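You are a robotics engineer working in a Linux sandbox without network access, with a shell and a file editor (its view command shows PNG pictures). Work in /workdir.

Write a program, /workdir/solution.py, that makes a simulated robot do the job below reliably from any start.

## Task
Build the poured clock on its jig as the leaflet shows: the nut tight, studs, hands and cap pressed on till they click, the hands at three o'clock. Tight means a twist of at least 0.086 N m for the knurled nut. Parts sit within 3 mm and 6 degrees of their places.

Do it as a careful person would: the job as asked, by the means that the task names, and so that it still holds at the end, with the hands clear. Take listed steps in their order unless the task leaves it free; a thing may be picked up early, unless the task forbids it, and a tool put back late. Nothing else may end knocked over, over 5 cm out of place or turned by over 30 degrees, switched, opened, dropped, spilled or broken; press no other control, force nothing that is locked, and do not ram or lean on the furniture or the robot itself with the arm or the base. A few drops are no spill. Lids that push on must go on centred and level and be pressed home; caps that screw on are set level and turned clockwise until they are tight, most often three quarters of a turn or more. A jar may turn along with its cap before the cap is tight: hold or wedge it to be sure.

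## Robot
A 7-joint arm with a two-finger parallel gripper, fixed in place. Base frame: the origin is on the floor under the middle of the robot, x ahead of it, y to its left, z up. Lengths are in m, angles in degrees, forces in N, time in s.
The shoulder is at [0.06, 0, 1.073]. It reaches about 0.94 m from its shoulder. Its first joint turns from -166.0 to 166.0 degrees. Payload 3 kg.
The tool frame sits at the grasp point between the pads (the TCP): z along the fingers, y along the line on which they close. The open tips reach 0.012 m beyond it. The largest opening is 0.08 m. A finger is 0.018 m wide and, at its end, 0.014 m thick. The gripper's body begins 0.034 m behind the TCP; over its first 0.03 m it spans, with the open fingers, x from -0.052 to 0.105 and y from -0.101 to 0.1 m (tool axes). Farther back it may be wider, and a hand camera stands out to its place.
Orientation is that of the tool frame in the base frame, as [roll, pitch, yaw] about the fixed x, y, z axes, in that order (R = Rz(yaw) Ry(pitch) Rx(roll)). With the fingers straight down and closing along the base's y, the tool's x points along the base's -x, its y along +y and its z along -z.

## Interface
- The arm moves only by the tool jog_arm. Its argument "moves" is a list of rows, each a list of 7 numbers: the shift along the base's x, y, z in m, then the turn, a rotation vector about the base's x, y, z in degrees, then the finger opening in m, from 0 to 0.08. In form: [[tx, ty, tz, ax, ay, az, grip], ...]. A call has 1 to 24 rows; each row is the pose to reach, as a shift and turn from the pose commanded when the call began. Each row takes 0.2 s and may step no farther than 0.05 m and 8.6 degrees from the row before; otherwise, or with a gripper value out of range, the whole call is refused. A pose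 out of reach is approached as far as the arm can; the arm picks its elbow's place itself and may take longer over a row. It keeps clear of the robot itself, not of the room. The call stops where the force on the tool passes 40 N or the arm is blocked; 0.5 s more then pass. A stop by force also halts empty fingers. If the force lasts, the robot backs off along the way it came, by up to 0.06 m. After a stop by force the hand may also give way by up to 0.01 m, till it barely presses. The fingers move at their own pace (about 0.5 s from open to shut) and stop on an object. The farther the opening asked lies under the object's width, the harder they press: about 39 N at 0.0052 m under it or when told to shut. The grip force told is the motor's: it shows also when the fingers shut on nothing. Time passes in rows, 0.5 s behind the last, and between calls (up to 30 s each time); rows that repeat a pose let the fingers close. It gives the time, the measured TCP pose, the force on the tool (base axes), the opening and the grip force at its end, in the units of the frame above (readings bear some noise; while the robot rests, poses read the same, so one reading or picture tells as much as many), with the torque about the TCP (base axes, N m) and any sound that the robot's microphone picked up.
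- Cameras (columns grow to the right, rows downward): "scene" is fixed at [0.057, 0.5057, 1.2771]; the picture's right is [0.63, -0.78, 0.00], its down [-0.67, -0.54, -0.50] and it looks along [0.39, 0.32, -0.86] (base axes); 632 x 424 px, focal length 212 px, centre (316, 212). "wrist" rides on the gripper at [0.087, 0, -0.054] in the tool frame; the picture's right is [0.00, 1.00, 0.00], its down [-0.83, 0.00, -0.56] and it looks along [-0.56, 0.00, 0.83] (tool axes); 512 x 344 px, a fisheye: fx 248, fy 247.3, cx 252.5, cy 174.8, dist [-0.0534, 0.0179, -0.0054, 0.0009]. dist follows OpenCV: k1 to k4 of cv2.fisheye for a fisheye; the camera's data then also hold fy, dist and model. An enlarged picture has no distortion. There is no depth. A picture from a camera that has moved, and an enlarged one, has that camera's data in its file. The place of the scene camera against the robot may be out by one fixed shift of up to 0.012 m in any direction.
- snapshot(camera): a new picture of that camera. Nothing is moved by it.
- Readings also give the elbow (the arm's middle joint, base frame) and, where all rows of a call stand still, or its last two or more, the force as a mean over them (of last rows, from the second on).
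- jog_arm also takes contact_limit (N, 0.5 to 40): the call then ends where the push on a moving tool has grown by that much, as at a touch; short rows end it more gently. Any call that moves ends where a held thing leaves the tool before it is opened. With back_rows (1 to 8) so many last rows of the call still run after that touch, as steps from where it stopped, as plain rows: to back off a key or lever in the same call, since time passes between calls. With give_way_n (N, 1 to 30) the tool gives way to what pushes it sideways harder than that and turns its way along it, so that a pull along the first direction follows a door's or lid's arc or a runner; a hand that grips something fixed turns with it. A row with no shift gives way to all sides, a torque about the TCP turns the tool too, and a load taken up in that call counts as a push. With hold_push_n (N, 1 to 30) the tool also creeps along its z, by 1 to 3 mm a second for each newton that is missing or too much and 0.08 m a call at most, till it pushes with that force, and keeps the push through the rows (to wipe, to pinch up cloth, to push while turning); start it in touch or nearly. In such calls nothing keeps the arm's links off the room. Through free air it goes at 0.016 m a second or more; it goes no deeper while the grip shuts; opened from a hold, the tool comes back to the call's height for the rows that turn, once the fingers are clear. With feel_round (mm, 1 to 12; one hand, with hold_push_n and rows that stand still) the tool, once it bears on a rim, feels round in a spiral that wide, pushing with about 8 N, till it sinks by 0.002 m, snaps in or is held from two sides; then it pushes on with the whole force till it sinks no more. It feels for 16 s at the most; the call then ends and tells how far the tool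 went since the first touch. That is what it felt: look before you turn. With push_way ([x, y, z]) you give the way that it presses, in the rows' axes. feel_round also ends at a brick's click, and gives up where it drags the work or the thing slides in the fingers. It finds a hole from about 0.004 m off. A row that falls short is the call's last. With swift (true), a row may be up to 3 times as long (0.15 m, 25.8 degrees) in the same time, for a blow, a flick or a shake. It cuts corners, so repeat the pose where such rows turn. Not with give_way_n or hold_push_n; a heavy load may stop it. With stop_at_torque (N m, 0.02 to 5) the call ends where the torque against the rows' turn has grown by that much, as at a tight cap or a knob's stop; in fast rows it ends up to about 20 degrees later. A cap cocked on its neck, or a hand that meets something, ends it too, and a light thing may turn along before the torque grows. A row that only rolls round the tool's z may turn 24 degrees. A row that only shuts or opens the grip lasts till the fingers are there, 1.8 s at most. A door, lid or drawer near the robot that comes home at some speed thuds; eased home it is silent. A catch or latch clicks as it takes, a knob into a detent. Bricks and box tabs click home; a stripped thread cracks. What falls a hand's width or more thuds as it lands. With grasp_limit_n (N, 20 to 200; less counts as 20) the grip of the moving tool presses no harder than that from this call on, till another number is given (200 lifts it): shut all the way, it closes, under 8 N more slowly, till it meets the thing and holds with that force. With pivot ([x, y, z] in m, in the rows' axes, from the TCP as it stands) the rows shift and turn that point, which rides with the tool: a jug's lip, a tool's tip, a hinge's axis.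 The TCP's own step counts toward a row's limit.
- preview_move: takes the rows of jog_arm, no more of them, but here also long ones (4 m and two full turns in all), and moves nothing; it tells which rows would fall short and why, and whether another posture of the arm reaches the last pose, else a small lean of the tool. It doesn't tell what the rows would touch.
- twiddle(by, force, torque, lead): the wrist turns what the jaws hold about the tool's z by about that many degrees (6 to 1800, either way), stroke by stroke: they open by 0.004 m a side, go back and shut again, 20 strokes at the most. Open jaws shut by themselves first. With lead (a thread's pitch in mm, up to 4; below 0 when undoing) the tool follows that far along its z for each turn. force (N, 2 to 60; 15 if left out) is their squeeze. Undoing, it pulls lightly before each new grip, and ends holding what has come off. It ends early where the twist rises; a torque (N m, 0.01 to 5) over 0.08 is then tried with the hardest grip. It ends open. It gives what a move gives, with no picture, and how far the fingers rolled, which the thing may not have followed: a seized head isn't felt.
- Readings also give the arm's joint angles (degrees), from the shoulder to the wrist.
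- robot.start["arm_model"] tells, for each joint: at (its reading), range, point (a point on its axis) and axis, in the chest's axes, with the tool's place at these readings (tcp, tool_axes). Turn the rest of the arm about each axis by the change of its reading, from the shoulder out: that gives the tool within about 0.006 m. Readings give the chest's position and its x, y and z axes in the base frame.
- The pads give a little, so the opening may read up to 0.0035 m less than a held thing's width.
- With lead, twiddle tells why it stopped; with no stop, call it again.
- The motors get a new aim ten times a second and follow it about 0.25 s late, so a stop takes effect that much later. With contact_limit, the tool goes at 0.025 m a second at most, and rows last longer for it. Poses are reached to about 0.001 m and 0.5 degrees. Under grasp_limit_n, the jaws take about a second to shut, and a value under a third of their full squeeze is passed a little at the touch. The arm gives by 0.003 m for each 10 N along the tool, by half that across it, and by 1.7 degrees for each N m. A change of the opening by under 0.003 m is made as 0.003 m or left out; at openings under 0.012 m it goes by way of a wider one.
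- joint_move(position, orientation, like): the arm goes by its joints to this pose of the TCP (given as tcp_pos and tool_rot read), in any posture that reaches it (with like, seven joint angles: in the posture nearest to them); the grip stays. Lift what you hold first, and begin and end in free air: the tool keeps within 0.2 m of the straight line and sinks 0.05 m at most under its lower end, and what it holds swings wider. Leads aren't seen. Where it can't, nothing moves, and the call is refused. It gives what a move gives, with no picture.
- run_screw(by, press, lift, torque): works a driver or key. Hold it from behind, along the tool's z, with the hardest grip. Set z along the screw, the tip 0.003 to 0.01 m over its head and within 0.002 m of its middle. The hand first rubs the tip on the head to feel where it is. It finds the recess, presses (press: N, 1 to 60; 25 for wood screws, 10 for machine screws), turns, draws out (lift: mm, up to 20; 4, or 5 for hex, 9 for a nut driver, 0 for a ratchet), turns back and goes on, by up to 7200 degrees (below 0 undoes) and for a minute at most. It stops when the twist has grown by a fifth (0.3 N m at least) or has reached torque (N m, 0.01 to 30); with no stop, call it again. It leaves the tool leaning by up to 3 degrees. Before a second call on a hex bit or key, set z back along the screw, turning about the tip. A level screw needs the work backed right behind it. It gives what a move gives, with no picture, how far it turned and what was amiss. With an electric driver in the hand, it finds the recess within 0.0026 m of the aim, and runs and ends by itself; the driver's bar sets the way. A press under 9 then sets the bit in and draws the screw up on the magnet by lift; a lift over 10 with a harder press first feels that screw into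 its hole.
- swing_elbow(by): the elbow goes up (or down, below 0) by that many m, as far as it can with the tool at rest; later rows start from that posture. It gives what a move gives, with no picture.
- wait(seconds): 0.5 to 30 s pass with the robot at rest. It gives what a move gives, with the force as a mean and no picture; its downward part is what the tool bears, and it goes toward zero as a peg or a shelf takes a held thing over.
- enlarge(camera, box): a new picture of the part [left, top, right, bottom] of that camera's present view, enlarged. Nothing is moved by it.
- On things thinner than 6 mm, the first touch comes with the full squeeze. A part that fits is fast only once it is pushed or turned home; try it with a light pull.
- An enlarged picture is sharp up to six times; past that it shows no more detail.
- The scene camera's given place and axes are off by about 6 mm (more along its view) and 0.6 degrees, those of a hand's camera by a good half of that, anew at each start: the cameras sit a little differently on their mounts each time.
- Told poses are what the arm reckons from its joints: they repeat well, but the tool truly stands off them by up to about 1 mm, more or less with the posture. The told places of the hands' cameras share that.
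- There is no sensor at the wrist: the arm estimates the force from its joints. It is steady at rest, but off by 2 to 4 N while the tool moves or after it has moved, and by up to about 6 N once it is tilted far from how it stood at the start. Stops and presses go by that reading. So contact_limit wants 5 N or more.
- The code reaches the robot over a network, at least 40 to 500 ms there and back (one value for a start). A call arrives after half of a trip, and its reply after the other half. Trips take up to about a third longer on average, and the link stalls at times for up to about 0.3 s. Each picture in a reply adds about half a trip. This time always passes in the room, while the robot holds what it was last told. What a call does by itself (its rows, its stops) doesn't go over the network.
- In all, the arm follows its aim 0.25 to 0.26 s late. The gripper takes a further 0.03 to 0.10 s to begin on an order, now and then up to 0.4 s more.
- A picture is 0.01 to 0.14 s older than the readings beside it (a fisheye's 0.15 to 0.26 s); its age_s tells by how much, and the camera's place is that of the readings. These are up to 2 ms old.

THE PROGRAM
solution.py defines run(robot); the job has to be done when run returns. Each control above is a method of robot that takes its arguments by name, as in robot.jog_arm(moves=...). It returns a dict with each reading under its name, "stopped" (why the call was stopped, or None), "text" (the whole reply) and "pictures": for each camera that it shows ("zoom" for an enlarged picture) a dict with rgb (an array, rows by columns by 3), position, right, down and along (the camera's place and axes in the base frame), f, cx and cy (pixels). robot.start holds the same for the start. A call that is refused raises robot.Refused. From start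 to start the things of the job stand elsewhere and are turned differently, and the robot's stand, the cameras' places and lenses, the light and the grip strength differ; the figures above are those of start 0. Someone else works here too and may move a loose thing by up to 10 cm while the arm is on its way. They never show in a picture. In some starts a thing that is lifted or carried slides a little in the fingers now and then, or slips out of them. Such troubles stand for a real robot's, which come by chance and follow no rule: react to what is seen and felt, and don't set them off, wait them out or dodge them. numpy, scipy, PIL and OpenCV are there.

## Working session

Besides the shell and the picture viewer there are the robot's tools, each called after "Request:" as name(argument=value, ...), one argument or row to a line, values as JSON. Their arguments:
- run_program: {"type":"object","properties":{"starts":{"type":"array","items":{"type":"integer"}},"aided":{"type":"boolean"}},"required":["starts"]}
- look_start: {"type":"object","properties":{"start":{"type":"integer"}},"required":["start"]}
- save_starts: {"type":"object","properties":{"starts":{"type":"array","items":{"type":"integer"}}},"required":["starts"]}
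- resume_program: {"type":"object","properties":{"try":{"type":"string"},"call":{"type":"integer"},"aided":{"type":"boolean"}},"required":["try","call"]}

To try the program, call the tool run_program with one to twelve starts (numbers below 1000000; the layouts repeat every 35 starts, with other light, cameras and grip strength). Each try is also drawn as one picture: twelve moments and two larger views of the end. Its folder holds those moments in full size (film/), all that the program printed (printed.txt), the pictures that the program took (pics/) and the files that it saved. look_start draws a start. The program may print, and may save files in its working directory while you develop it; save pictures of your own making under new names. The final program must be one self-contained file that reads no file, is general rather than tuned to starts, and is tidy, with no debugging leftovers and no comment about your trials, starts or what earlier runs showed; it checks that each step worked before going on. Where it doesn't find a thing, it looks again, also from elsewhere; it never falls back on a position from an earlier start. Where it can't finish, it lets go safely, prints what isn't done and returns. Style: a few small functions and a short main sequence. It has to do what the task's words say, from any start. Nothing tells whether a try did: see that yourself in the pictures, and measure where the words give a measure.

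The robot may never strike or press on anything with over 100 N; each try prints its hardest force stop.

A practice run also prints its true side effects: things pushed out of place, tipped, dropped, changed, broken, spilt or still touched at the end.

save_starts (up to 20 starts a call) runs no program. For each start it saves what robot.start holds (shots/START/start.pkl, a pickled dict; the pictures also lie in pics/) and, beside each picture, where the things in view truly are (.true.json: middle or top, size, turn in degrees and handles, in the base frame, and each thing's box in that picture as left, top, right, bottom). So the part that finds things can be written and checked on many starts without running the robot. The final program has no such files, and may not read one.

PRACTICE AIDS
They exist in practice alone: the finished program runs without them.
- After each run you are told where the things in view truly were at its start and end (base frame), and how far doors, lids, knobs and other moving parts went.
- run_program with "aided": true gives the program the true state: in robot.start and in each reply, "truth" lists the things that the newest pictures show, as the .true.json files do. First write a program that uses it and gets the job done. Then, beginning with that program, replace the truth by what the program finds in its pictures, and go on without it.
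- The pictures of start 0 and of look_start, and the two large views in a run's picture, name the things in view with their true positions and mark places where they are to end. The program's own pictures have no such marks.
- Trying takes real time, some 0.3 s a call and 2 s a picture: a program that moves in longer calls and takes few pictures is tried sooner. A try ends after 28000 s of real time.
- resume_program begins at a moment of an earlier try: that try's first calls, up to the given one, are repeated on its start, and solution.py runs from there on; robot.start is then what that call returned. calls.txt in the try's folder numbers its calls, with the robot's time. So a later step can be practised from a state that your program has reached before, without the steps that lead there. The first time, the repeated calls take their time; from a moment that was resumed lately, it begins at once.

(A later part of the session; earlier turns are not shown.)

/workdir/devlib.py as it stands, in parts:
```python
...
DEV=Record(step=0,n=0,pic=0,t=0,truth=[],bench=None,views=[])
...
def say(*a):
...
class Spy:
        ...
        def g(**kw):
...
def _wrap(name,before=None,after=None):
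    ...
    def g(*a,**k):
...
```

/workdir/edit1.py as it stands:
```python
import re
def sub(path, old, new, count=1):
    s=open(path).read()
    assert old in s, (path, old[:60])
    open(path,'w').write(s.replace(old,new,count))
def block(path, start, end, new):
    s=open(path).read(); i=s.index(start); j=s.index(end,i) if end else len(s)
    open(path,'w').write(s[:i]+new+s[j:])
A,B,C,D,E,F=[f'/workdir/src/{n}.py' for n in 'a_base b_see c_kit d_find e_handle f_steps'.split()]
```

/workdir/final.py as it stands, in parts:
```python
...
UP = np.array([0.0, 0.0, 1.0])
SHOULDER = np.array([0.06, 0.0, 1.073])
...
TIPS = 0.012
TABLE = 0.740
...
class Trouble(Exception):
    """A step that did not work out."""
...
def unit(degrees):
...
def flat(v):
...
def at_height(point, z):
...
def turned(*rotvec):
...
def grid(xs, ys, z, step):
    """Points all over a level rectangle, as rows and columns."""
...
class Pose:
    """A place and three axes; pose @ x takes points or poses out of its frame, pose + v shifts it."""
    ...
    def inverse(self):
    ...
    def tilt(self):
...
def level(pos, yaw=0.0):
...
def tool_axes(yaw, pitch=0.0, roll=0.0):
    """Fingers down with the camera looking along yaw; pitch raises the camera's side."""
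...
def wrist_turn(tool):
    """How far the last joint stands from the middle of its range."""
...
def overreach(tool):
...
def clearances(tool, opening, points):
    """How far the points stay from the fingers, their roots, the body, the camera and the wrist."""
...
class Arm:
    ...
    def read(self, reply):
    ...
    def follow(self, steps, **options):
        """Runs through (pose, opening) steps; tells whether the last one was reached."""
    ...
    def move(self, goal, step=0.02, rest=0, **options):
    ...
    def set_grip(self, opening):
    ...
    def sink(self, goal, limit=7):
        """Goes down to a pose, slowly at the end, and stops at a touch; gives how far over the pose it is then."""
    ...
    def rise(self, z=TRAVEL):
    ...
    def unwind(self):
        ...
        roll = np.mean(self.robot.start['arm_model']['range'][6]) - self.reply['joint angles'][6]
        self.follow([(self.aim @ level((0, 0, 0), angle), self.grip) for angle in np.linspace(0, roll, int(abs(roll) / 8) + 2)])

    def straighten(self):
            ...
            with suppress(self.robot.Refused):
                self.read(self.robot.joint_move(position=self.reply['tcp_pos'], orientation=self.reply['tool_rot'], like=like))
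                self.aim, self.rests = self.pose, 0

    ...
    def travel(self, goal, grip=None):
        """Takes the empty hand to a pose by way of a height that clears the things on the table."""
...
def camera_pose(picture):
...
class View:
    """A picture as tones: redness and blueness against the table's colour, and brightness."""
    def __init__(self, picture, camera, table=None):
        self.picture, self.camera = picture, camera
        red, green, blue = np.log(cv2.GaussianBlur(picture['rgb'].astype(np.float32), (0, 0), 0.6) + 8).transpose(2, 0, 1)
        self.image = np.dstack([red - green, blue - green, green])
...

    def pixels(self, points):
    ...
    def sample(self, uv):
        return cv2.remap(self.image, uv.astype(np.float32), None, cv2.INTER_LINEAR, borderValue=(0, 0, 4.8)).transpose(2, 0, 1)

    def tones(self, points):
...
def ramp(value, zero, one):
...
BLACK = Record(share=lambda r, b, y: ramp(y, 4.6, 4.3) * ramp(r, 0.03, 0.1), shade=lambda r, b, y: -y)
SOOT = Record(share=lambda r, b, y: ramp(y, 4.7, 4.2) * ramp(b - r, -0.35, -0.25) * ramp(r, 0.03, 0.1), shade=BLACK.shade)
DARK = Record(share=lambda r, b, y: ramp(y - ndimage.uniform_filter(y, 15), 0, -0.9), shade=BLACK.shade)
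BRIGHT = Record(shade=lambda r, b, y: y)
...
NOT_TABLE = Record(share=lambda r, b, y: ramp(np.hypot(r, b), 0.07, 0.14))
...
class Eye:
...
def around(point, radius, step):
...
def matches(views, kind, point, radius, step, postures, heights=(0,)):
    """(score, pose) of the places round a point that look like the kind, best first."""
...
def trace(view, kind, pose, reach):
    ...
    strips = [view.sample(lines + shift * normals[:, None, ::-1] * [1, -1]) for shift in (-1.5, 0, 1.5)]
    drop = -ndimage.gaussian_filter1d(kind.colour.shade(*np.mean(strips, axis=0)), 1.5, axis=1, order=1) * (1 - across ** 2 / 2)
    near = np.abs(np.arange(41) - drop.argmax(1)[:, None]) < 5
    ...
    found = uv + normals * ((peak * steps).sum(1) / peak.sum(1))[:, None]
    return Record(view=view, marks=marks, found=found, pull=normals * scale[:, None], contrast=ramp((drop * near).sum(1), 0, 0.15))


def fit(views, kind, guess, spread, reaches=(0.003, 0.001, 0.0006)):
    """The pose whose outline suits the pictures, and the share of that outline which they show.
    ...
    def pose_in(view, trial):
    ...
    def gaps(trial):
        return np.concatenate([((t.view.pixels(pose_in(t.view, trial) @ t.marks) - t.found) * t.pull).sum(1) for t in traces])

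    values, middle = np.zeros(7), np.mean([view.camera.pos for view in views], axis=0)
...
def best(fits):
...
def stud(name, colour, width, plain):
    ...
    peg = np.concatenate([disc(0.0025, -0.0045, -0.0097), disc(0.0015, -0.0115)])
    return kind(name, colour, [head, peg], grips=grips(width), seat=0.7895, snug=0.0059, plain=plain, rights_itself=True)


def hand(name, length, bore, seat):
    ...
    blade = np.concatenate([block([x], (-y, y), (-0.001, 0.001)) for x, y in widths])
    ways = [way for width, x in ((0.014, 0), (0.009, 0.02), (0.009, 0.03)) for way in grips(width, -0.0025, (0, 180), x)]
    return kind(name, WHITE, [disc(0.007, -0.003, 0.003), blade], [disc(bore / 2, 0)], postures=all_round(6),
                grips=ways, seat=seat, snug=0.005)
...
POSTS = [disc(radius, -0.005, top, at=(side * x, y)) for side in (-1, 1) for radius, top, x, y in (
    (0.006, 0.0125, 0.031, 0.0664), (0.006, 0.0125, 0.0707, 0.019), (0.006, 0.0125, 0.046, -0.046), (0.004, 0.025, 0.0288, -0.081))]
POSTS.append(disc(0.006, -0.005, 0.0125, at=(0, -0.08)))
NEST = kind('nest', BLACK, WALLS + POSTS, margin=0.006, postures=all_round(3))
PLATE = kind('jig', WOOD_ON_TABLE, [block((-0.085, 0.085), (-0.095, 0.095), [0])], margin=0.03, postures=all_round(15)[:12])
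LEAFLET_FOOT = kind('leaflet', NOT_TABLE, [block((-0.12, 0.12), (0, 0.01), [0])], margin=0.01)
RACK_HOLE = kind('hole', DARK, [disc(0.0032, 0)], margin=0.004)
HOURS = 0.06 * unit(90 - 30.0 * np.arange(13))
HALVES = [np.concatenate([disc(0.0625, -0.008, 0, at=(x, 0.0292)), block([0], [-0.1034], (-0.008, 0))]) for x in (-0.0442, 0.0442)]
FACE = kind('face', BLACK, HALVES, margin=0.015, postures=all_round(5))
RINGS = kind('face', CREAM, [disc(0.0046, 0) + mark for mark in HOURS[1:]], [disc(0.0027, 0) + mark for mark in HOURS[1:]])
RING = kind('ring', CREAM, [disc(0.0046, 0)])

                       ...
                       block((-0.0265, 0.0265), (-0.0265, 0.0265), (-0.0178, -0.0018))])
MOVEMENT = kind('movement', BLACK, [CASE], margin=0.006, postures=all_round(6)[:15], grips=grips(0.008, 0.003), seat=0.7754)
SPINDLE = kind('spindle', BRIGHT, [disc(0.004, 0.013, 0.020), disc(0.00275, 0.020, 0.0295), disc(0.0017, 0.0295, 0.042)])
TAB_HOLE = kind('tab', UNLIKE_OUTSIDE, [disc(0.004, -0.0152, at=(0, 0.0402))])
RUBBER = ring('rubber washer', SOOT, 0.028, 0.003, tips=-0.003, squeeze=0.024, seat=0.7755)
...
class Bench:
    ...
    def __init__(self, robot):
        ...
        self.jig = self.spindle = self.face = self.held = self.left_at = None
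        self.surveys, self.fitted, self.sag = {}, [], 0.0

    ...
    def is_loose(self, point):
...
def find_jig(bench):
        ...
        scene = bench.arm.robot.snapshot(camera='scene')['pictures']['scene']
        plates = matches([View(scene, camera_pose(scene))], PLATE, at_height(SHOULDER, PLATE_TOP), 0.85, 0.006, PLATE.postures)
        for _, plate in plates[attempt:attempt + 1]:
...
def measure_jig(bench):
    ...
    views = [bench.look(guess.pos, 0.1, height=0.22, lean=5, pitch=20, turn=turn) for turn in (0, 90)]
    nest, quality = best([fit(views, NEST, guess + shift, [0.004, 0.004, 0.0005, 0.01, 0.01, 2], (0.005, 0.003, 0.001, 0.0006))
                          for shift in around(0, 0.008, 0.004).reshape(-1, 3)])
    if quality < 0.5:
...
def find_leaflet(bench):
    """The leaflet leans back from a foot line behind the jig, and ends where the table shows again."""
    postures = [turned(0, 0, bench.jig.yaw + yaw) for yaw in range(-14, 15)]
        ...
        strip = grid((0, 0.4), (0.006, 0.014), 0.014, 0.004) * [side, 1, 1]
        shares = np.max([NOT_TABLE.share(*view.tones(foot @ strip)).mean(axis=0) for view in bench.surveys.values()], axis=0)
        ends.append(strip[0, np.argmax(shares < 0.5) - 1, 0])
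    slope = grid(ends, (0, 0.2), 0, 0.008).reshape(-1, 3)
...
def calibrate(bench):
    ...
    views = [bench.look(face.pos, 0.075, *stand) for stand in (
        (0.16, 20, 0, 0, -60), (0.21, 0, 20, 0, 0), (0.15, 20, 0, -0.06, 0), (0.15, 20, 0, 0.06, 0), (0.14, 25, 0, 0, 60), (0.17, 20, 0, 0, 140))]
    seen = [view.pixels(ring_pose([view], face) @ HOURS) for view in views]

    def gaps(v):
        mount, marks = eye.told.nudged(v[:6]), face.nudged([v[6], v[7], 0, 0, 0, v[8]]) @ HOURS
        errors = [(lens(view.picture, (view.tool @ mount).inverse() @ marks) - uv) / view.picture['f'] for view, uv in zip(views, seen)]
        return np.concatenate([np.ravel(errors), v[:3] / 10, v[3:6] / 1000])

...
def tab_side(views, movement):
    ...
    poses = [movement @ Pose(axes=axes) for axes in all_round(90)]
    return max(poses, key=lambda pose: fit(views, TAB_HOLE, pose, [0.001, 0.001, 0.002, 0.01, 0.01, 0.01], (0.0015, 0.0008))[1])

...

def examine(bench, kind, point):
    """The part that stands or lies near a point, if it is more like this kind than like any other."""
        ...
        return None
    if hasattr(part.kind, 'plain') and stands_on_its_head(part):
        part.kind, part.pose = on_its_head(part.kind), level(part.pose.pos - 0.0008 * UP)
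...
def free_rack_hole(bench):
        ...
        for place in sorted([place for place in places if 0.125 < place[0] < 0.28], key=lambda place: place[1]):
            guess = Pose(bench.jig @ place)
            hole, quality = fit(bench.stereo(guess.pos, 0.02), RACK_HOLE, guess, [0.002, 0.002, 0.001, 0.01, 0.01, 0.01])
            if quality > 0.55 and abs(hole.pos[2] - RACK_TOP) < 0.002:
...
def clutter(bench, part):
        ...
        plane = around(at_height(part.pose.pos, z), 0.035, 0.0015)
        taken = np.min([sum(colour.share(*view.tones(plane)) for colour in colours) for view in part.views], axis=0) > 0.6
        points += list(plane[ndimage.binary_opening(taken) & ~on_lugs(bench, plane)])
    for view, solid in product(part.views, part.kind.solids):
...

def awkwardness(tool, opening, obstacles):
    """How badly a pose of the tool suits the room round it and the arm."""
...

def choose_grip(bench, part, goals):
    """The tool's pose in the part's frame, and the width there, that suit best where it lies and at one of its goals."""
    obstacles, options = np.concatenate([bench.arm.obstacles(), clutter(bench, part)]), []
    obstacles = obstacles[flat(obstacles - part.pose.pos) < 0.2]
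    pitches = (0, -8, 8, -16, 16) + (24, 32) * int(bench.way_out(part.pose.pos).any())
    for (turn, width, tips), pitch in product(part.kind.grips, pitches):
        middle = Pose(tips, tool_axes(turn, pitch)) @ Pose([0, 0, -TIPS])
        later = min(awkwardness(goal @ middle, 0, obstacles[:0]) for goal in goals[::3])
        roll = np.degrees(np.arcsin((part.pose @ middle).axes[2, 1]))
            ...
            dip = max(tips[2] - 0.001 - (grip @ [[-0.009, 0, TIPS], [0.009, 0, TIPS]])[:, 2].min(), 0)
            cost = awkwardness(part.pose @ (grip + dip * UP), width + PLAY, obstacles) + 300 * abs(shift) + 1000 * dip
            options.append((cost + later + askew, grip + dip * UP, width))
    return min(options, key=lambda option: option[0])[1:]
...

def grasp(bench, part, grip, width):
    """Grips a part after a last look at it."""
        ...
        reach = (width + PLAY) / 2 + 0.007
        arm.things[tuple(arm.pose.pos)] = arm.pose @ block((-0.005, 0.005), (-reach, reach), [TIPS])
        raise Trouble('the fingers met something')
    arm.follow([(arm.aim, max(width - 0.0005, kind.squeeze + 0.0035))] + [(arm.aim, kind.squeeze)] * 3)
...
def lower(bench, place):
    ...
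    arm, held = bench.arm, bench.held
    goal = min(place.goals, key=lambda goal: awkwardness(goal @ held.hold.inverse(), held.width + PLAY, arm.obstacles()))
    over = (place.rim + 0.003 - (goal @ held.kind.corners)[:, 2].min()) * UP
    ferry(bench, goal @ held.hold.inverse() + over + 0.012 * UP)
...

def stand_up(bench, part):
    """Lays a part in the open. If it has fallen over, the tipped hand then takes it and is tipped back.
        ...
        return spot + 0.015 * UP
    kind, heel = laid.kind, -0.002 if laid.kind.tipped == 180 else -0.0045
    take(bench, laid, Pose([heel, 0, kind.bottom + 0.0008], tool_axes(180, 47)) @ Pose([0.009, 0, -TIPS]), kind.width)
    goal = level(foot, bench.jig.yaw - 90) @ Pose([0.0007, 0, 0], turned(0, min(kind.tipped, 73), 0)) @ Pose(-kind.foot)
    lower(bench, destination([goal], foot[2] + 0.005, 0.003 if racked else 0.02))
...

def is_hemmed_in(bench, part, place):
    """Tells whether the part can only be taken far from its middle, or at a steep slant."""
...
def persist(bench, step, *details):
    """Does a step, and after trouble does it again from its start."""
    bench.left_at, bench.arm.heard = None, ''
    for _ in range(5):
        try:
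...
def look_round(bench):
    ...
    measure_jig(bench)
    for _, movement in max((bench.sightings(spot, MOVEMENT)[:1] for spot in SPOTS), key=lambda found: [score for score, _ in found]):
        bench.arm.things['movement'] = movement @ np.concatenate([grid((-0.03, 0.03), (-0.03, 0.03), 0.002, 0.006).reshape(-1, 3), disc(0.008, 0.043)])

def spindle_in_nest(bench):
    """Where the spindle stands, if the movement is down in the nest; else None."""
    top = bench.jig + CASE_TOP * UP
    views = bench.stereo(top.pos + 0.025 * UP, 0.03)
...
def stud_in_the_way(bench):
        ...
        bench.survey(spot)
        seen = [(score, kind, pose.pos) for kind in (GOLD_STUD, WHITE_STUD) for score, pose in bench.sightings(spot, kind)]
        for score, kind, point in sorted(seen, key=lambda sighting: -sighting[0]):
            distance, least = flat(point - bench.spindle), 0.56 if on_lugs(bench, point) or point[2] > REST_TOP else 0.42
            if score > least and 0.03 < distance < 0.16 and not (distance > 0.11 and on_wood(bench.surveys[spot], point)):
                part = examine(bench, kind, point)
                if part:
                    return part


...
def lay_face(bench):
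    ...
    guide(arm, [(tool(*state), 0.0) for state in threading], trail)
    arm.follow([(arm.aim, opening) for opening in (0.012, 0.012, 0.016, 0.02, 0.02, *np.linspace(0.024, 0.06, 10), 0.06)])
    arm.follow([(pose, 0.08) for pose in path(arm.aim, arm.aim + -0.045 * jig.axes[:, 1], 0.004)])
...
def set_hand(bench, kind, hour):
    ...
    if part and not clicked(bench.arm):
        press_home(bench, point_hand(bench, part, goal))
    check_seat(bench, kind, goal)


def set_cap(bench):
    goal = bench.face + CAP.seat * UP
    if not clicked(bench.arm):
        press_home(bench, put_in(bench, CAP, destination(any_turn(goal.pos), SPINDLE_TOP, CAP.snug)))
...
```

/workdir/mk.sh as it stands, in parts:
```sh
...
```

```bash
cd /workdir; cp -r src old/src_042; cat > z1.py <<'E'
exec(open('/workdir/off.py').read())
R=Run('042_start75'); b=R.bench(-1)
views=[R.view(33),R.view(34)]
t=[x for x in views[0].truth if 'movement' in x['name']]; print(t[0]['centre'],t[0]['tilt'],t[0]['yaw'],t[0]['foot_top_z'], b.jig.pos)
for n in range(32,46): print(n,R.raw[n]['tag'],np.round(b.jig.inverse()@R.view(n).camera.pos,3))
v=R.view(32); b.surveys={(0.002,-0.055):v}; b.fitted=[]
for s,p in b.sightings((0.002,-0.055),MOVEMENT)[:4]: print('sight',round(s,2),b.jig.inverse()@p.pos)
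point=b.sightings((0.002,-0.055),MOVEMENT)[0][1].pos
for hs in (np.arange(-4,7)*0.004,np.arange(-4,10)*0.004):
    sh=MOVEMENT; step=max(sh.margin/5,sh.size/35)
    for s,r in matches(views,sh,point,0.015,step,sh.postures,hs)[:2]:
        p,q=best_fit(views,sh,r); print(round(s,2),b.jig.inverse()@r.pos,r.yaw,'->',b.jig.inverse()@p.pos,p.tilt(),q)
E
python3 z1.py
```

```text
[0.303, 0.58, 0.792] 0 -58.0 [0.763, 0.821] [0.308  0.5905 0.    ]
32 survey/find/find [-0.    -0.019  1.115]
33 examine/find/find [-0.04  -0.055  0.925]
34 examine/find/find [ 0.04  -0.055  0.925]
35 survey/search/find [ 0.    -0.139  1.115]
36 survey/search/find [-0.19  -0.057  1.097]
37 survey/search/find [-0.249 -0.139  1.115]
38 survey/search/find [ 0.27  -0.139  1.115]
39 survey/search/find [-0.    -0.019  1.115]
40 survey/search/find [0.27  0.029 1.114]
41 survey/search/find [0.013 0.006 1.111]
42 survey/search/find [-0.19  -0.057  1.097]
43 examine/find/find [-0.339 -0.163  0.928]
44 examine/find/find [-0.259 -0.164  0.928]
45 examine/find/find [-0.372 -0.088  0.909]
sight 0.38 [-0.0092 -0.0125  0.755 ]
sight 0.37 [0.0092 0.0086 0.755 ]
sight 0.33 [ 0.0218 -0.055   0.755 ]
sight 0.27 [0.0927 0.0042 0.755 ]
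0.36 [ 0.0026 -0.0219  0.779 ] 36.0 -> [ 0.0017 -0.02    0.7799] 0.0 0.8190356920783545
0.34 [-0.0092  0.0087  0.759 ] 48.00000000000001 -> [-0.0089  0.0098  0.7585] 0.0 0.34677048029974994
0.4 [ 0.0061 -0.0066  0.787 ] 42.0 -> [ 0.0057 -0.0077  0.791 ] 0.0 0.4139544110618537
0.34 [-0.0092  0.0087  0.759 ] 48.00000000000001 -> [-0.0089  0.0098  0.7585] 0.0 0.34677048029974994
```

```bash
cd /workdir; for d in runs/03[789]_* runs/04[012]_*; do awk -v d=$d '/ == /{if(n>=2)print d,s; s=$4" "$5; n=0} /pressed False/{n++} END{if(n>=2)print d,s}' $d/log.txt; done; echo; grep -c "pressed True" runs/04[12]_*/log.txt | awk -F: '{s+=$2} END{print s}'; grep -h "DROP" runs/042_*/log.txt | awk '{print $4,$5}' | sed 's/ at//' | sort | uniq -c
```

```text
runs/039_start36 stand_up real
runs/039_start36 set_cap real
runs/039_start62 set_stud 6
runs/042_start83 stand_up real
runs/042_start85 stand_up real

288
      6 brass washer
      3 cap
      8 gold stud
      7 hour hand
      6 minute hand
      8 movement
      4 nut
      5 rubber washer
     24 white stud
```

```bash
cd /workdir; cat > ed46.py <<'E'
from edit1 import *
# snags kept apart from the other obstacles, so that a second try differs
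sub(D,"self.surveys, self.fitted, self.sag = {}, [], 0.0","self.surveys, self.fitted, self.snags, self.sag = {}, [], [], 0.0")
block(E,"def awkwardness(","def choose_grip(",'''def crowding(tool, opening, obstacles):
    near = obstacles[(flat(obstacles - tool.pos) < 0.2) & (obstacles[:, 2] > tool.pos[2] - TIPS - 0.0005)]
    room = clearances(tool, opening, near)
    return np.maximum(0.005 - room, 0).sum() + 3 * np.maximum(-room, 0).sum()


def awkwardness(tool, opening, *obstacles):
    """How badly a pose of the tool suits the room round it and the arm."""
    crowded = sum(crowding(tool, opening, points) for points in obstacles)
    lowness = max(0.765 - (tool @ [[0.112, 0, -0.042], [0, -0.102, -0.035], [0, 0.102, -0.035]])[:, 2].min(), 0)
    twist = wrist_turn(tool)
    return 1000 * (crowded + 5 * lowness + max(overreach(tool), 0)) + 3 * (twist / 135) ** 8 + abs(twist + 60) / 200


def surroundings(bench, part):
    points = np.concatenate([bench.arm.obstacles(), clutter(bench, part)])
    return points[flat(points - part.pose.pos) < 0.2]


''')
block(E,"def choose_grip(","    pitches = ",'''def choose_grip(bench, part, goals):
    """The tool's pose in the part's frame, and the width there, that suit best where it lies and where it goes."""
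    obstacles, options = [surroundings(bench, part), *bench.snags], []
''')
sub(E,"awkwardness(goal @ middle, 0, obstacles[:0])","awkwardness(goal @ middle, 0)")
sub(E,"width + PLAY, obstacles) + 300 * abs(shift) + 1000 * dip\n            options.append((cost + later + askew,","width + PLAY, *obstacles)\n            options.append((cost + later + askew + 300 * abs(shift) + 1000 * dip,")
sub(E,'''def grasp(bench, part, grip, width):''','''def drag_out(bench, part):
    """Sets a corner of the shut fingers on a part that they can't get round, and draws it toward more room."""
    arm, points, top = bench.arm, surroundings(bench, part), part.pose @ [0, 0, part.kind.top]
    beside = points[points[:, 2] > part.pose.pos[2] - 0.003]
    way = max(unit(np.arange(0, 360, 15.0)),
              key=lambda way: sum(flat(beside - top - far * way).min(initial=1) for far in (0.008, 0.016, 0.03)))
    tools = [Pose(top, tool_axes(yaw, 25, 12 * side)) @ Pose([0.009, -0.014 * side, -TIPS])
             for yaw, side in product(range(0, 360, 15), (-1, 1))]
    tool = min(tools, key=lambda tool: awkwardness(tool, 0, points) + awkwardness(tool + 0.025 * way, 0, points))
    arm.rise()
    arm.set_grip(0.0)
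    arm.travel(tool + 0.025 * UP)
    arm.sink(tool + -0.008 * UP, 5)
    arm.move(arm.aim + 0.025 * way, step=0.002, hold_push_n=5, push_way=[0, 0, -1])
    bench.snags = []


def grasp(bench, part, grip, width):''')
sub(E,'''        arm.things[tuple(arm.pose.pos)] = arm.pose @ block((-0.005, 0.005), (-reach, reach), [TIPS])
''','''        bench.snags.append(arm.pose @ block((-0.005, 0.005), (-reach, reach), [TIPS]))
        if sum(flat(snag - pose.pos).min() < 0.04 for snag in bench.snags) > 1:
            drag_out(bench, part)
''')
sub(E,"    bench.left_at, bench.arm.heard = None, ''\n    for _ in range(5):","    bench.left_at, bench.snags, bench.arm.heard = None, [], ''\n    for _ in range(8):")
# turning a hand over
sub(E,'''def stand_up(bench, part):''','''def take_tipped(bench, part, heel):
    """Takes a part from the table with the tool tipped back, the fingers' lowest corners at x = heel."""
    corner = Pose([heel, 0, part.kind.bottom + 0.0008], tool_axes(180, 47))
    take(bench, part, corner @ Pose([0.009, 0, -TIPS]), part.kind.width)


def stand_up(bench, part):''')
block(E,"    kind, heel = laid.kind","    goal = level(foot",'''    kind = laid.kind
    take_tipped(bench, laid, -0.002 if kind.tipped == 180 else -0.0045)
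''')
sub(E,'''def is_hemmed_in(''','''def turn_over(bench, part):
    """Lays a clock hand in the open, holds it point down a little past upright, and lets it topple over."""
    laid = examine(bench, part.kind, stand_up(bench, part))
    if laid:
        take_tipped(bench, laid, -0.001)
        hub = level(at_height(laid.pose.pos, TABLE + 0.062), bench.jig.yaw + 180) @ Pose(axes=turned(0, 100, 0))
        ferry(bench, hub @ bench.held.hold.inverse())
        release(bench)


def is_hemmed_in(''')
sub(F,'''        press_home(bench, point_hand(bench, part, goal))
    check_seat(bench, kind, goal)
''','''        press_home(bench, point_hand(bench, part, goal))
        if not clicked(bench.arm):
            turn_over(bench, on_spindle(bench, kind, goal) or part)
            raise Trouble('it lay the wrong way up')
    check_seat(bench, kind, goal)
    bench.arm.things[kind.name] = goal @ kind.corners
''')
# examine: a wider look for the movement, and rivals only in the same place
block(D,"def examine(","    if hasattr(part.kind, 'plain')",'''def likenesses(bench, views, shape, point):
    """Yields the loose parts of this shape that the pictures may show near a point."""
    step, heights = max(shape.margin / 5, shape.size / 35), np.arange(-4, 7) * 0.004
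    roughs = [rough for _, rough in matches(views, shape, point, 5 * shape.margin, step, shape.postures, heights)
              if bench.is_loose(rough.pos) or flat(rough.pos - point) < 0.004]
    for rough in roughs[:4 if shape is MOVEMENT else 1]:
        pose, quality = best_fit(views, shape, rough)
        pose = tab_side(views, pose) if shape is MOVEMENT else pose
        yield Record(kind=shape, pose=pose, views=views, quality=quality - 0.04 * bool(shape.tipped))


def examine(bench, kind, point):
    """The part that stands or lies near a point, if it is more like this kind than like any other."""
    views = bench.stereo(point, kind.size + 0.025)
    parts = [part for shape in PARTS if shape.colour is kind.colour for part in likenesses(bench, views, shape, point)]
    part = max([part for part in parts if part.kind.name == kind.name], key=lambda part: part.quality, default=None)
    if not part or part.quality < 0.55:
        return None
    if any(other.quality > part.quality and flat(other.pose.pos - part.pose.pos) < other.kind.size for other in parts):
        return None
''')
E
python3 ed46.py; cat > z2.py <<'E'
exec(open('/workdir/off.py').read())
for run,ns,kind,pt in (('042_start75',(33,34),MOVEMENT,None),('042_start100',(106,107),NUT,[0.2877,0.4239,0.755])):
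    R=Run(run); b=R.bench(-1); b.fitted=[]
    views=[R.view(n) for n in ns]; b.stereo=lambda *a:views
    p=examine(b,kind,np.array(pt) if pt else b.jig.pos+0.7754*UP)
    print(p and (p.kind.name,p.pose.pos,p.pose.yaw,p.pose.tilt(),p.quality))
E
python3 z2.py; awk 'length>120{print FILENAME":"FNR": "length}' src/*.py | tr '\n' ' '
```

```text
('movement', array([0.2951, 0.5751, 0.7799]), np.float64(-57.84000887283411), np.float64(0.9107579923441764), np.float64(0.6660975323510493))
('nut', array([0.2876, 0.4239, 0.7668]), np.float64(-0.028244804144787163), np.float64(0.0), np.float64(0.7181724751108534))
src/a_base.py:221: 128 src/a_base.py:228: 127 src/b_see.py:33: 122 src/b_see.py:42: 127 src/b_see.py:59: 122 src/b_see.py:164: 128 src/b_see.py:168: 131 src/b_see.py:180: 126 src/c_kit.py:64: 121 src/c_kit.py:70: 121 src/c_kit.py:81: 132 src/c_kit.py:84: 124 src/c_kit.py:89: 131 src/c_kit.py:91: 123 src/c_kit.py:97: 124 src/c_kit.py:98: 121 src/d_find.py:84: 127 src/d_find.py:104: 127 src/d_find.py:118: 125 src/d_find.py:158: 146 src/d_find.py:163: 136 src/d_find.py:175: 128 src/d_find.py:256: 121 src/d_find.py:275: 122 src/e_handle.py:151: 121 src/f_steps.py:17: 133 src/f_steps.py:18: 151 src/f_steps.py:49: 123 src/f_steps.py:51: 121 src/f_steps.py:52: 122 src/f_steps.py:143: 122 
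```

```bash
cd /workdir; cat > ed47.py <<'E'
from edit1 import *
sub(E,"    bench.snags = []\n","    arm.rise()\n    bench.snags = []\n")
sub(A,"""        self.follow([(self.aim @ level((0, 0, 0), angle), self.grip) for angle in np.linspace(0, roll, int(abs(roll) / 8) + 2)])""",
"""        angles = np.linspace(0, roll, int(abs(roll) / 8) + 2)
        self.follow([(self.aim @ level((0, 0, 0), angle), self.grip) for angle in angles])""")
sub(A,"""                self.read(self.robot.joint_move(position=self.reply['tcp_pos'], orientation=self.reply['tool_rot'], like=like))""",
"""                position, orientation = self.reply['tcp_pos'], self.reply['tool_rot']
                self.read(self.robot.joint_move(position=position, orientation=orientation, like=like))""")
sub(B,"""        red, green, blue = np.log(cv2.GaussianBlur(picture['rgb'].astype(np.float32), (0, 0), 0.6) + 8).transpose(2, 0, 1)""",
"""        smooth = cv2.GaussianBlur(picture['rgb'].astype(np.float32), (0, 0), 0.6)
        red, green, blue = np.log(smooth + 8).transpose(2, 0, 1)""")
sub(B,"""        return cv2.remap(self.image, uv.astype(np.float32), None, cv2.INTER_LINEAR, borderValue=(0, 0, 4.8)).transpose(2, 0, 1)""",
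"""        tones = cv2.remap(self.image, uv.astype(np.float32), None, cv2.INTER_LINEAR, borderValue=(0, 0, 4.8))
        return tones.transpose(2, 0, 1)""")
sub(B,"ramp(b - r, -0.35, -0.25) * ramp(r, 0.03, 0.1), shade=BLACK.shade)","ramp(b - r, -0.35, -0.25) * ramp(r, 0.03, 0.1),\n              shade=BLACK.shade)")
sub(B,"""    drop = -ndimage.gaussian_filter1d(kind.colour.shade(*np.mean(strips, axis=0)), 1.5, axis=1, order=1) * (1 - across ** 2 / 2)""",
"""    shade = kind.colour.shade(*np.mean(strips, axis=0))
    drop = -ndimage.gaussian_filter1d(shade, 1.5, axis=1, order=1) * (1 - across ** 2 / 2)""")
sub(B,"""    return Record(view=view, marks=marks, found=found, pull=normals * scale[:, None], contrast=ramp((drop * near).sum(1), 0, 0.15))""",
"""    contrast = ramp((drop * near).sum(1), 0, 0.15)
    return Record(view=view, marks=marks, found=found, pull=normals * scale[:, None], contrast=contrast)""")
sub(B,"""        return np.concatenate([((t.view.pixels(pose_in(t.view, trial) @ t.marks) - t.found) * t.pull).sum(1) for t in traces])""",
"""        return np.concatenate([((t.view.pixels(pose_in(t.view, trial) @ t.marks) - t.found) * t.pull).sum(1)
                               for t in traces])""")
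sub(C,"seat=0.7895, snug=0.0059, plain=plain, rights_itself=True)","seat=0.7895, snug=0.0059, plain=plain,\n                rights_itself=True)")
sub(C,"""    ways = [way for width, x in ((0.014, 0), (0.009, 0.02), (0.009, 0.03)) for way in grips(width, -0.0025, (0, 180), x)]""",
"""    ways = [way for width, x in ((0.014, 0), (0.009, 0.02), (0.009, 0.03))
            for way in grips(width, -0.0025, (0, 180), x)]""")
sub(C,"""    (0.006, 0.0125, 0.031, 0.0664), (0.006, 0.0125, 0.0707, 0.019), (0.006, 0.0125, 0.046, -0.046), (0.004, 0.025, 0.0288, -0.081))]""",
"""    (0.006, 0.0125, 0.031, 0.0664), (0.006, 0.0125, 0.0707, 0.019), (0.006, 0.0125, 0.046, -0.046),
    (0.004, 0.025, 0.0288, -0.081))]""")
sub(C,"[0])], margin=0.03, postures=all_round(15)[:12])","[0])], margin=0.03,\n             postures=all_round(15)[:12])")
sub(C,"block([0], [-0.1034], (-0.008, 0))]) for x in","block([0], [-0.1034], (-0.008, 0))])\n          for x in")
sub(C,"for mark in HOURS[1:]], [disc(0.0027, 0)","for mark in HOURS[1:]],\n             [disc(0.0027, 0)")
sub(C,"postures=all_round(6)[:15], grips=grips(0.008, 0.003)","postures=all_round(6)[:15],\n                grips=grips(0.008, 0.003)")
sub(C,"SPINDLE = kind('spindle', BRIGHT, [disc","SPINDLE = kind('spindle', BRIGHT,\n               [disc")
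sub(D,"""        plates = matches([View(scene, camera_pose(scene))], PLATE, at_height(SHOULDER, PLATE_TOP), 0.85, 0.006, PLATE.postures)""",
"""        views = [View(scene, camera_pose(scene))]
        plates = matches(views, PLATE, at_height(SHOULDER, PLATE_TOP), 0.85, 0.006, PLATE.postures)""")
sub(D,"""    nest, quality = best([fit(views, NEST, guess + shift, [0.004, 0.004, 0.0005, 0.01, 0.01, 2], (0.005, 0.003, 0.001, 0.0006))
                          for shift in around(0, 0.008, 0.004).reshape(-1, 3)])""",
"""    spread, reaches = [0.004, 0.004, 0.0005, 0.01, 0.01, 2], (0.005, 0.003, 0.001, 0.0006)
    shifts = around(0, 0.008, 0.004).reshape(-1, 3)
    nest, quality = best([fit(views, NEST, guess + shift, spread, reaches) for shift in shifts])""")
sub(D,'''    """The leaflet leans back from a foot line behind the jig, and ends where the table shows again."""''',
'''    """Notes the room to keep out of. The leaflet leans back from a foot line behind the jig, and ends where
    the table shows again; if no foot line shows, all that is not table close behind the jig is avoided."""''')
sub(D,"""        shares = np.max([NOT_TABLE.share(*view.tones(foot @ strip)).mean(axis=0) for view in bench.surveys.values()], axis=0)
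        ends.append(strip[0, np.argmax(shares < 0.5) - 1, 0])""",
"""        shares = [NOT_TABLE.share(*view.tones(foot @ strip)).mean(axis=0) for view in bench.surveys.values()]
        ends.append(strip[0, np.argmax(np.max(shares, axis=0) < 0.5) - 1, 0])""")
sub(D,"(0.15, 20, 0, 0.06, 0), (0.14, 25,","(0.15, 20, 0, 0.06, 0),\n        (0.14, 25,")
sub(D,"""(view.tool @ mount).inverse() @ marks) - uv) / view.picture['f'] for view""","""(view.tool @ mount).inverse() @ marks) - uv) / view.picture['f']\n                  for view""")
sub(D,"""    return max(poses, key=lambda pose: fit(views, TAB_HOLE, pose, [0.001, 0.001, 0.002, 0.01, 0.01, 0.01], (0.0015, 0.0008))[1])""",
"""    spread = [0.001, 0.001, 0.002, 0.01, 0.01, 0.01]
    return max(poses, key=lambda pose: fit(views, TAB_HOLE, pose, spread, (0.0015, 0.0008))[1])""")
sub(D,"""            guess = Pose(bench.jig @ place)
            hole, quality = fit(bench.stereo(guess.pos, 0.02), RACK_HOLE, guess, [0.002, 0.002, 0.001, 0.01, 0.01, 0.01])""",
"""            guess, spread = Pose(bench.jig @ place), [0.002, 0.002, 0.001, 0.01, 0.01, 0.01]
            hole, quality = fit(bench.stereo(guess.pos, 0.02), RACK_HOLE, guess, spread)""")
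sub(D,"""        taken = np.min([sum(colour.share(*view.tones(plane)) for colour in colours) for view in part.views], axis=0) > 0.6
        points += list(plane[ndimage.binary_opening(taken) &""","""        shares = [sum(colour.share(*view.tones(plane)) for colour in colours) for view in part.views]
        points += list(plane[ndimage.binary_opening(np.min(shares, axis=0) > 0.6) &""")
sub(E,"""    goal = min(place.goals, key=lambda goal: awkwardness(goal @ held.hold.inverse(), held.width + PLAY, arm.obstacles()))""",
"""    goal = min(place.goals,
               key=lambda goal: awkwardness(goal @ held.hold.inverse(), held.width + PLAY, arm.obstacles()))""")
block(F,"    for _, movement in max(","\n\ndef spindle_in_nest",'''    seen = [sighting for spot in SPOTS for sighting in bench.sightings(spot, MOVEMENT)]
    if seen:
        case = grid((-0.03, 0.03), (-0.03, 0.03), 0.002, 0.006).reshape(-1, 3)
        movement = max(seen, key=lambda sighting: sighting[0])[1]
        bench.arm.things['movement'] = movement @ np.concatenate([case, disc(0.008, 0.043)])
''')
block(F,"        seen = [(score, kind, pose.pos)","                part = examine(bench, kind, point)",'''        seen = [(score, kind, pose.pos) for kind in (GOLD_STUD, WHITE_STUD)
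                for score, pose in bench.sightings(spot, kind)]
        for score, kind, point in sorted(seen, key=lambda sighting: -sighting[0]):
            distance = flat(point - bench.spindle)
            racked = distance > 0.11 and on_wood(bench.surveys[spot], point)
            least = 0.56 if on_lugs(bench, point) or point[2] > REST_TOP else 0.42
            if score > least and 0.03 < distance < 0.16 and not racked:
''')
sub(F,"""    arm.follow([(arm.aim, opening) for opening in (0.012, 0.012, 0.016, 0.02, 0.02, *np.linspace(0.024, 0.06, 10), 0.06)])""",
"""    openings = 0.012, 0.012, 0.016, 0.02, 0.02, *np.linspace(0.024, 0.06, 10), 0.06
    arm.follow([(arm.aim, opening) for opening in openings])""")
E
python3 ed47.py; awk 'length>120{print FILENAME":"FNR": "length}' src/*.py; python3 z2.py
cat > x_scen.py <<'E'

# ---- scenario test: parts are set down in awkward places, and hands are turned over
import random
def dump(b,kind,xy,z,yaw=None):
    arm=b.arm; p=b.jig@np.array([*xy,z]); part=find(b,kind,p)
    goals=any_turn(p) if yaw is None else [level(p,b.jig.yaw+yaw)]
    if kind.name in('rubber washer',): goals=[level(p,b.jig.yaw+90)]
    take(b,part,*choose_grip(b,part,goals))
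    tool=min((g@b.held.hold.inverse() for g in goals),key=lambda t:awkwardness(t,0.03))
    ferry(b,tool); say('DUMP',kind.name,xy); release(b); arm.rise(); return part.pose.pos
def fetch(b,kind):
    goals=any_turn(at_height(b.spindle,0.83)) if not 'hand' in kind.name else [level(at_height(b.spindle,0.83),b.jig.yaw+90)]
    put_in(b,kind,destination(goals,SPINDLE_TOP,0.05)); print('FETCHED',kind.name)
    ferry(b,Pose(b.jig@np.array([-0.1+0.03*len(DEV.done),-0.21,0.765]),b.arm.aim.axes)); release(b); DEV.done.append(1)
def tried(b,step,*d):
    try: persist(b,step,*d)
    except Trouble as t: print('GAVE UP',t)
def scen(b):
    r=random.Random(int(abs(b.jig.pos[0]*1e6))); DEV.done=[]; b.face=level(b.spindle,b.jig.yaw)
    home=dump(b,RUBBER,(0.085+r.uniform(0.002,0.006),r.uniform(-0.07,-0.035)),0.772); tried(b,fetch,RUBBER)
    h=b.jig.inverse()@home; a=r.uniform(0,6.28)
    dump(b,BRASS,(h[0]+0.018*np.cos(a)*0.6+0.012,h[1]+0.012),0.764); tried(b,fetch,BRASS)
    dump(b,MINUTE_HAND,(r.uniform(0.095,0.1),-0.03),0.772,-90); tried(b,fetch,MINUTE_HAND)
    turn_over(b,find(b,HOUR_HAND,b.spindle)); b.arm.rise(); print('turned once')
    tried(b,set_hand,HOUR_HAND,3); print('clicked',clicked(b.arm))
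def scenario(b):
    try: scen(b)
    except Trouble as t: print('SCENARIO BROKE',t)
_wrap('drag_out',before=lambda b,p:say('  DRAG',p.kind.name,np.round(b.jig.inverse()@p.pose.pos,3)))
_wrap('turn_over',before=lambda b,p:say('  TURN',p.kind.name))
STEPS[:]=STEPS[:2]+[('scenario',scenario)]
E
./mk.sh x_scen.py
```

```text
('movement', array([0.2951, 0.5751, 0.7799]), np.float64(-57.84000887283411), np.float64(0.9107579923441764), np.float64(0.6660975323510493))
('nut', array([0.2876, 0.4239, 0.7668]), np.float64(-0.028244804144787163), np.float64(0.0), np.float64(0.7181724751108534))
1455 final.py
```

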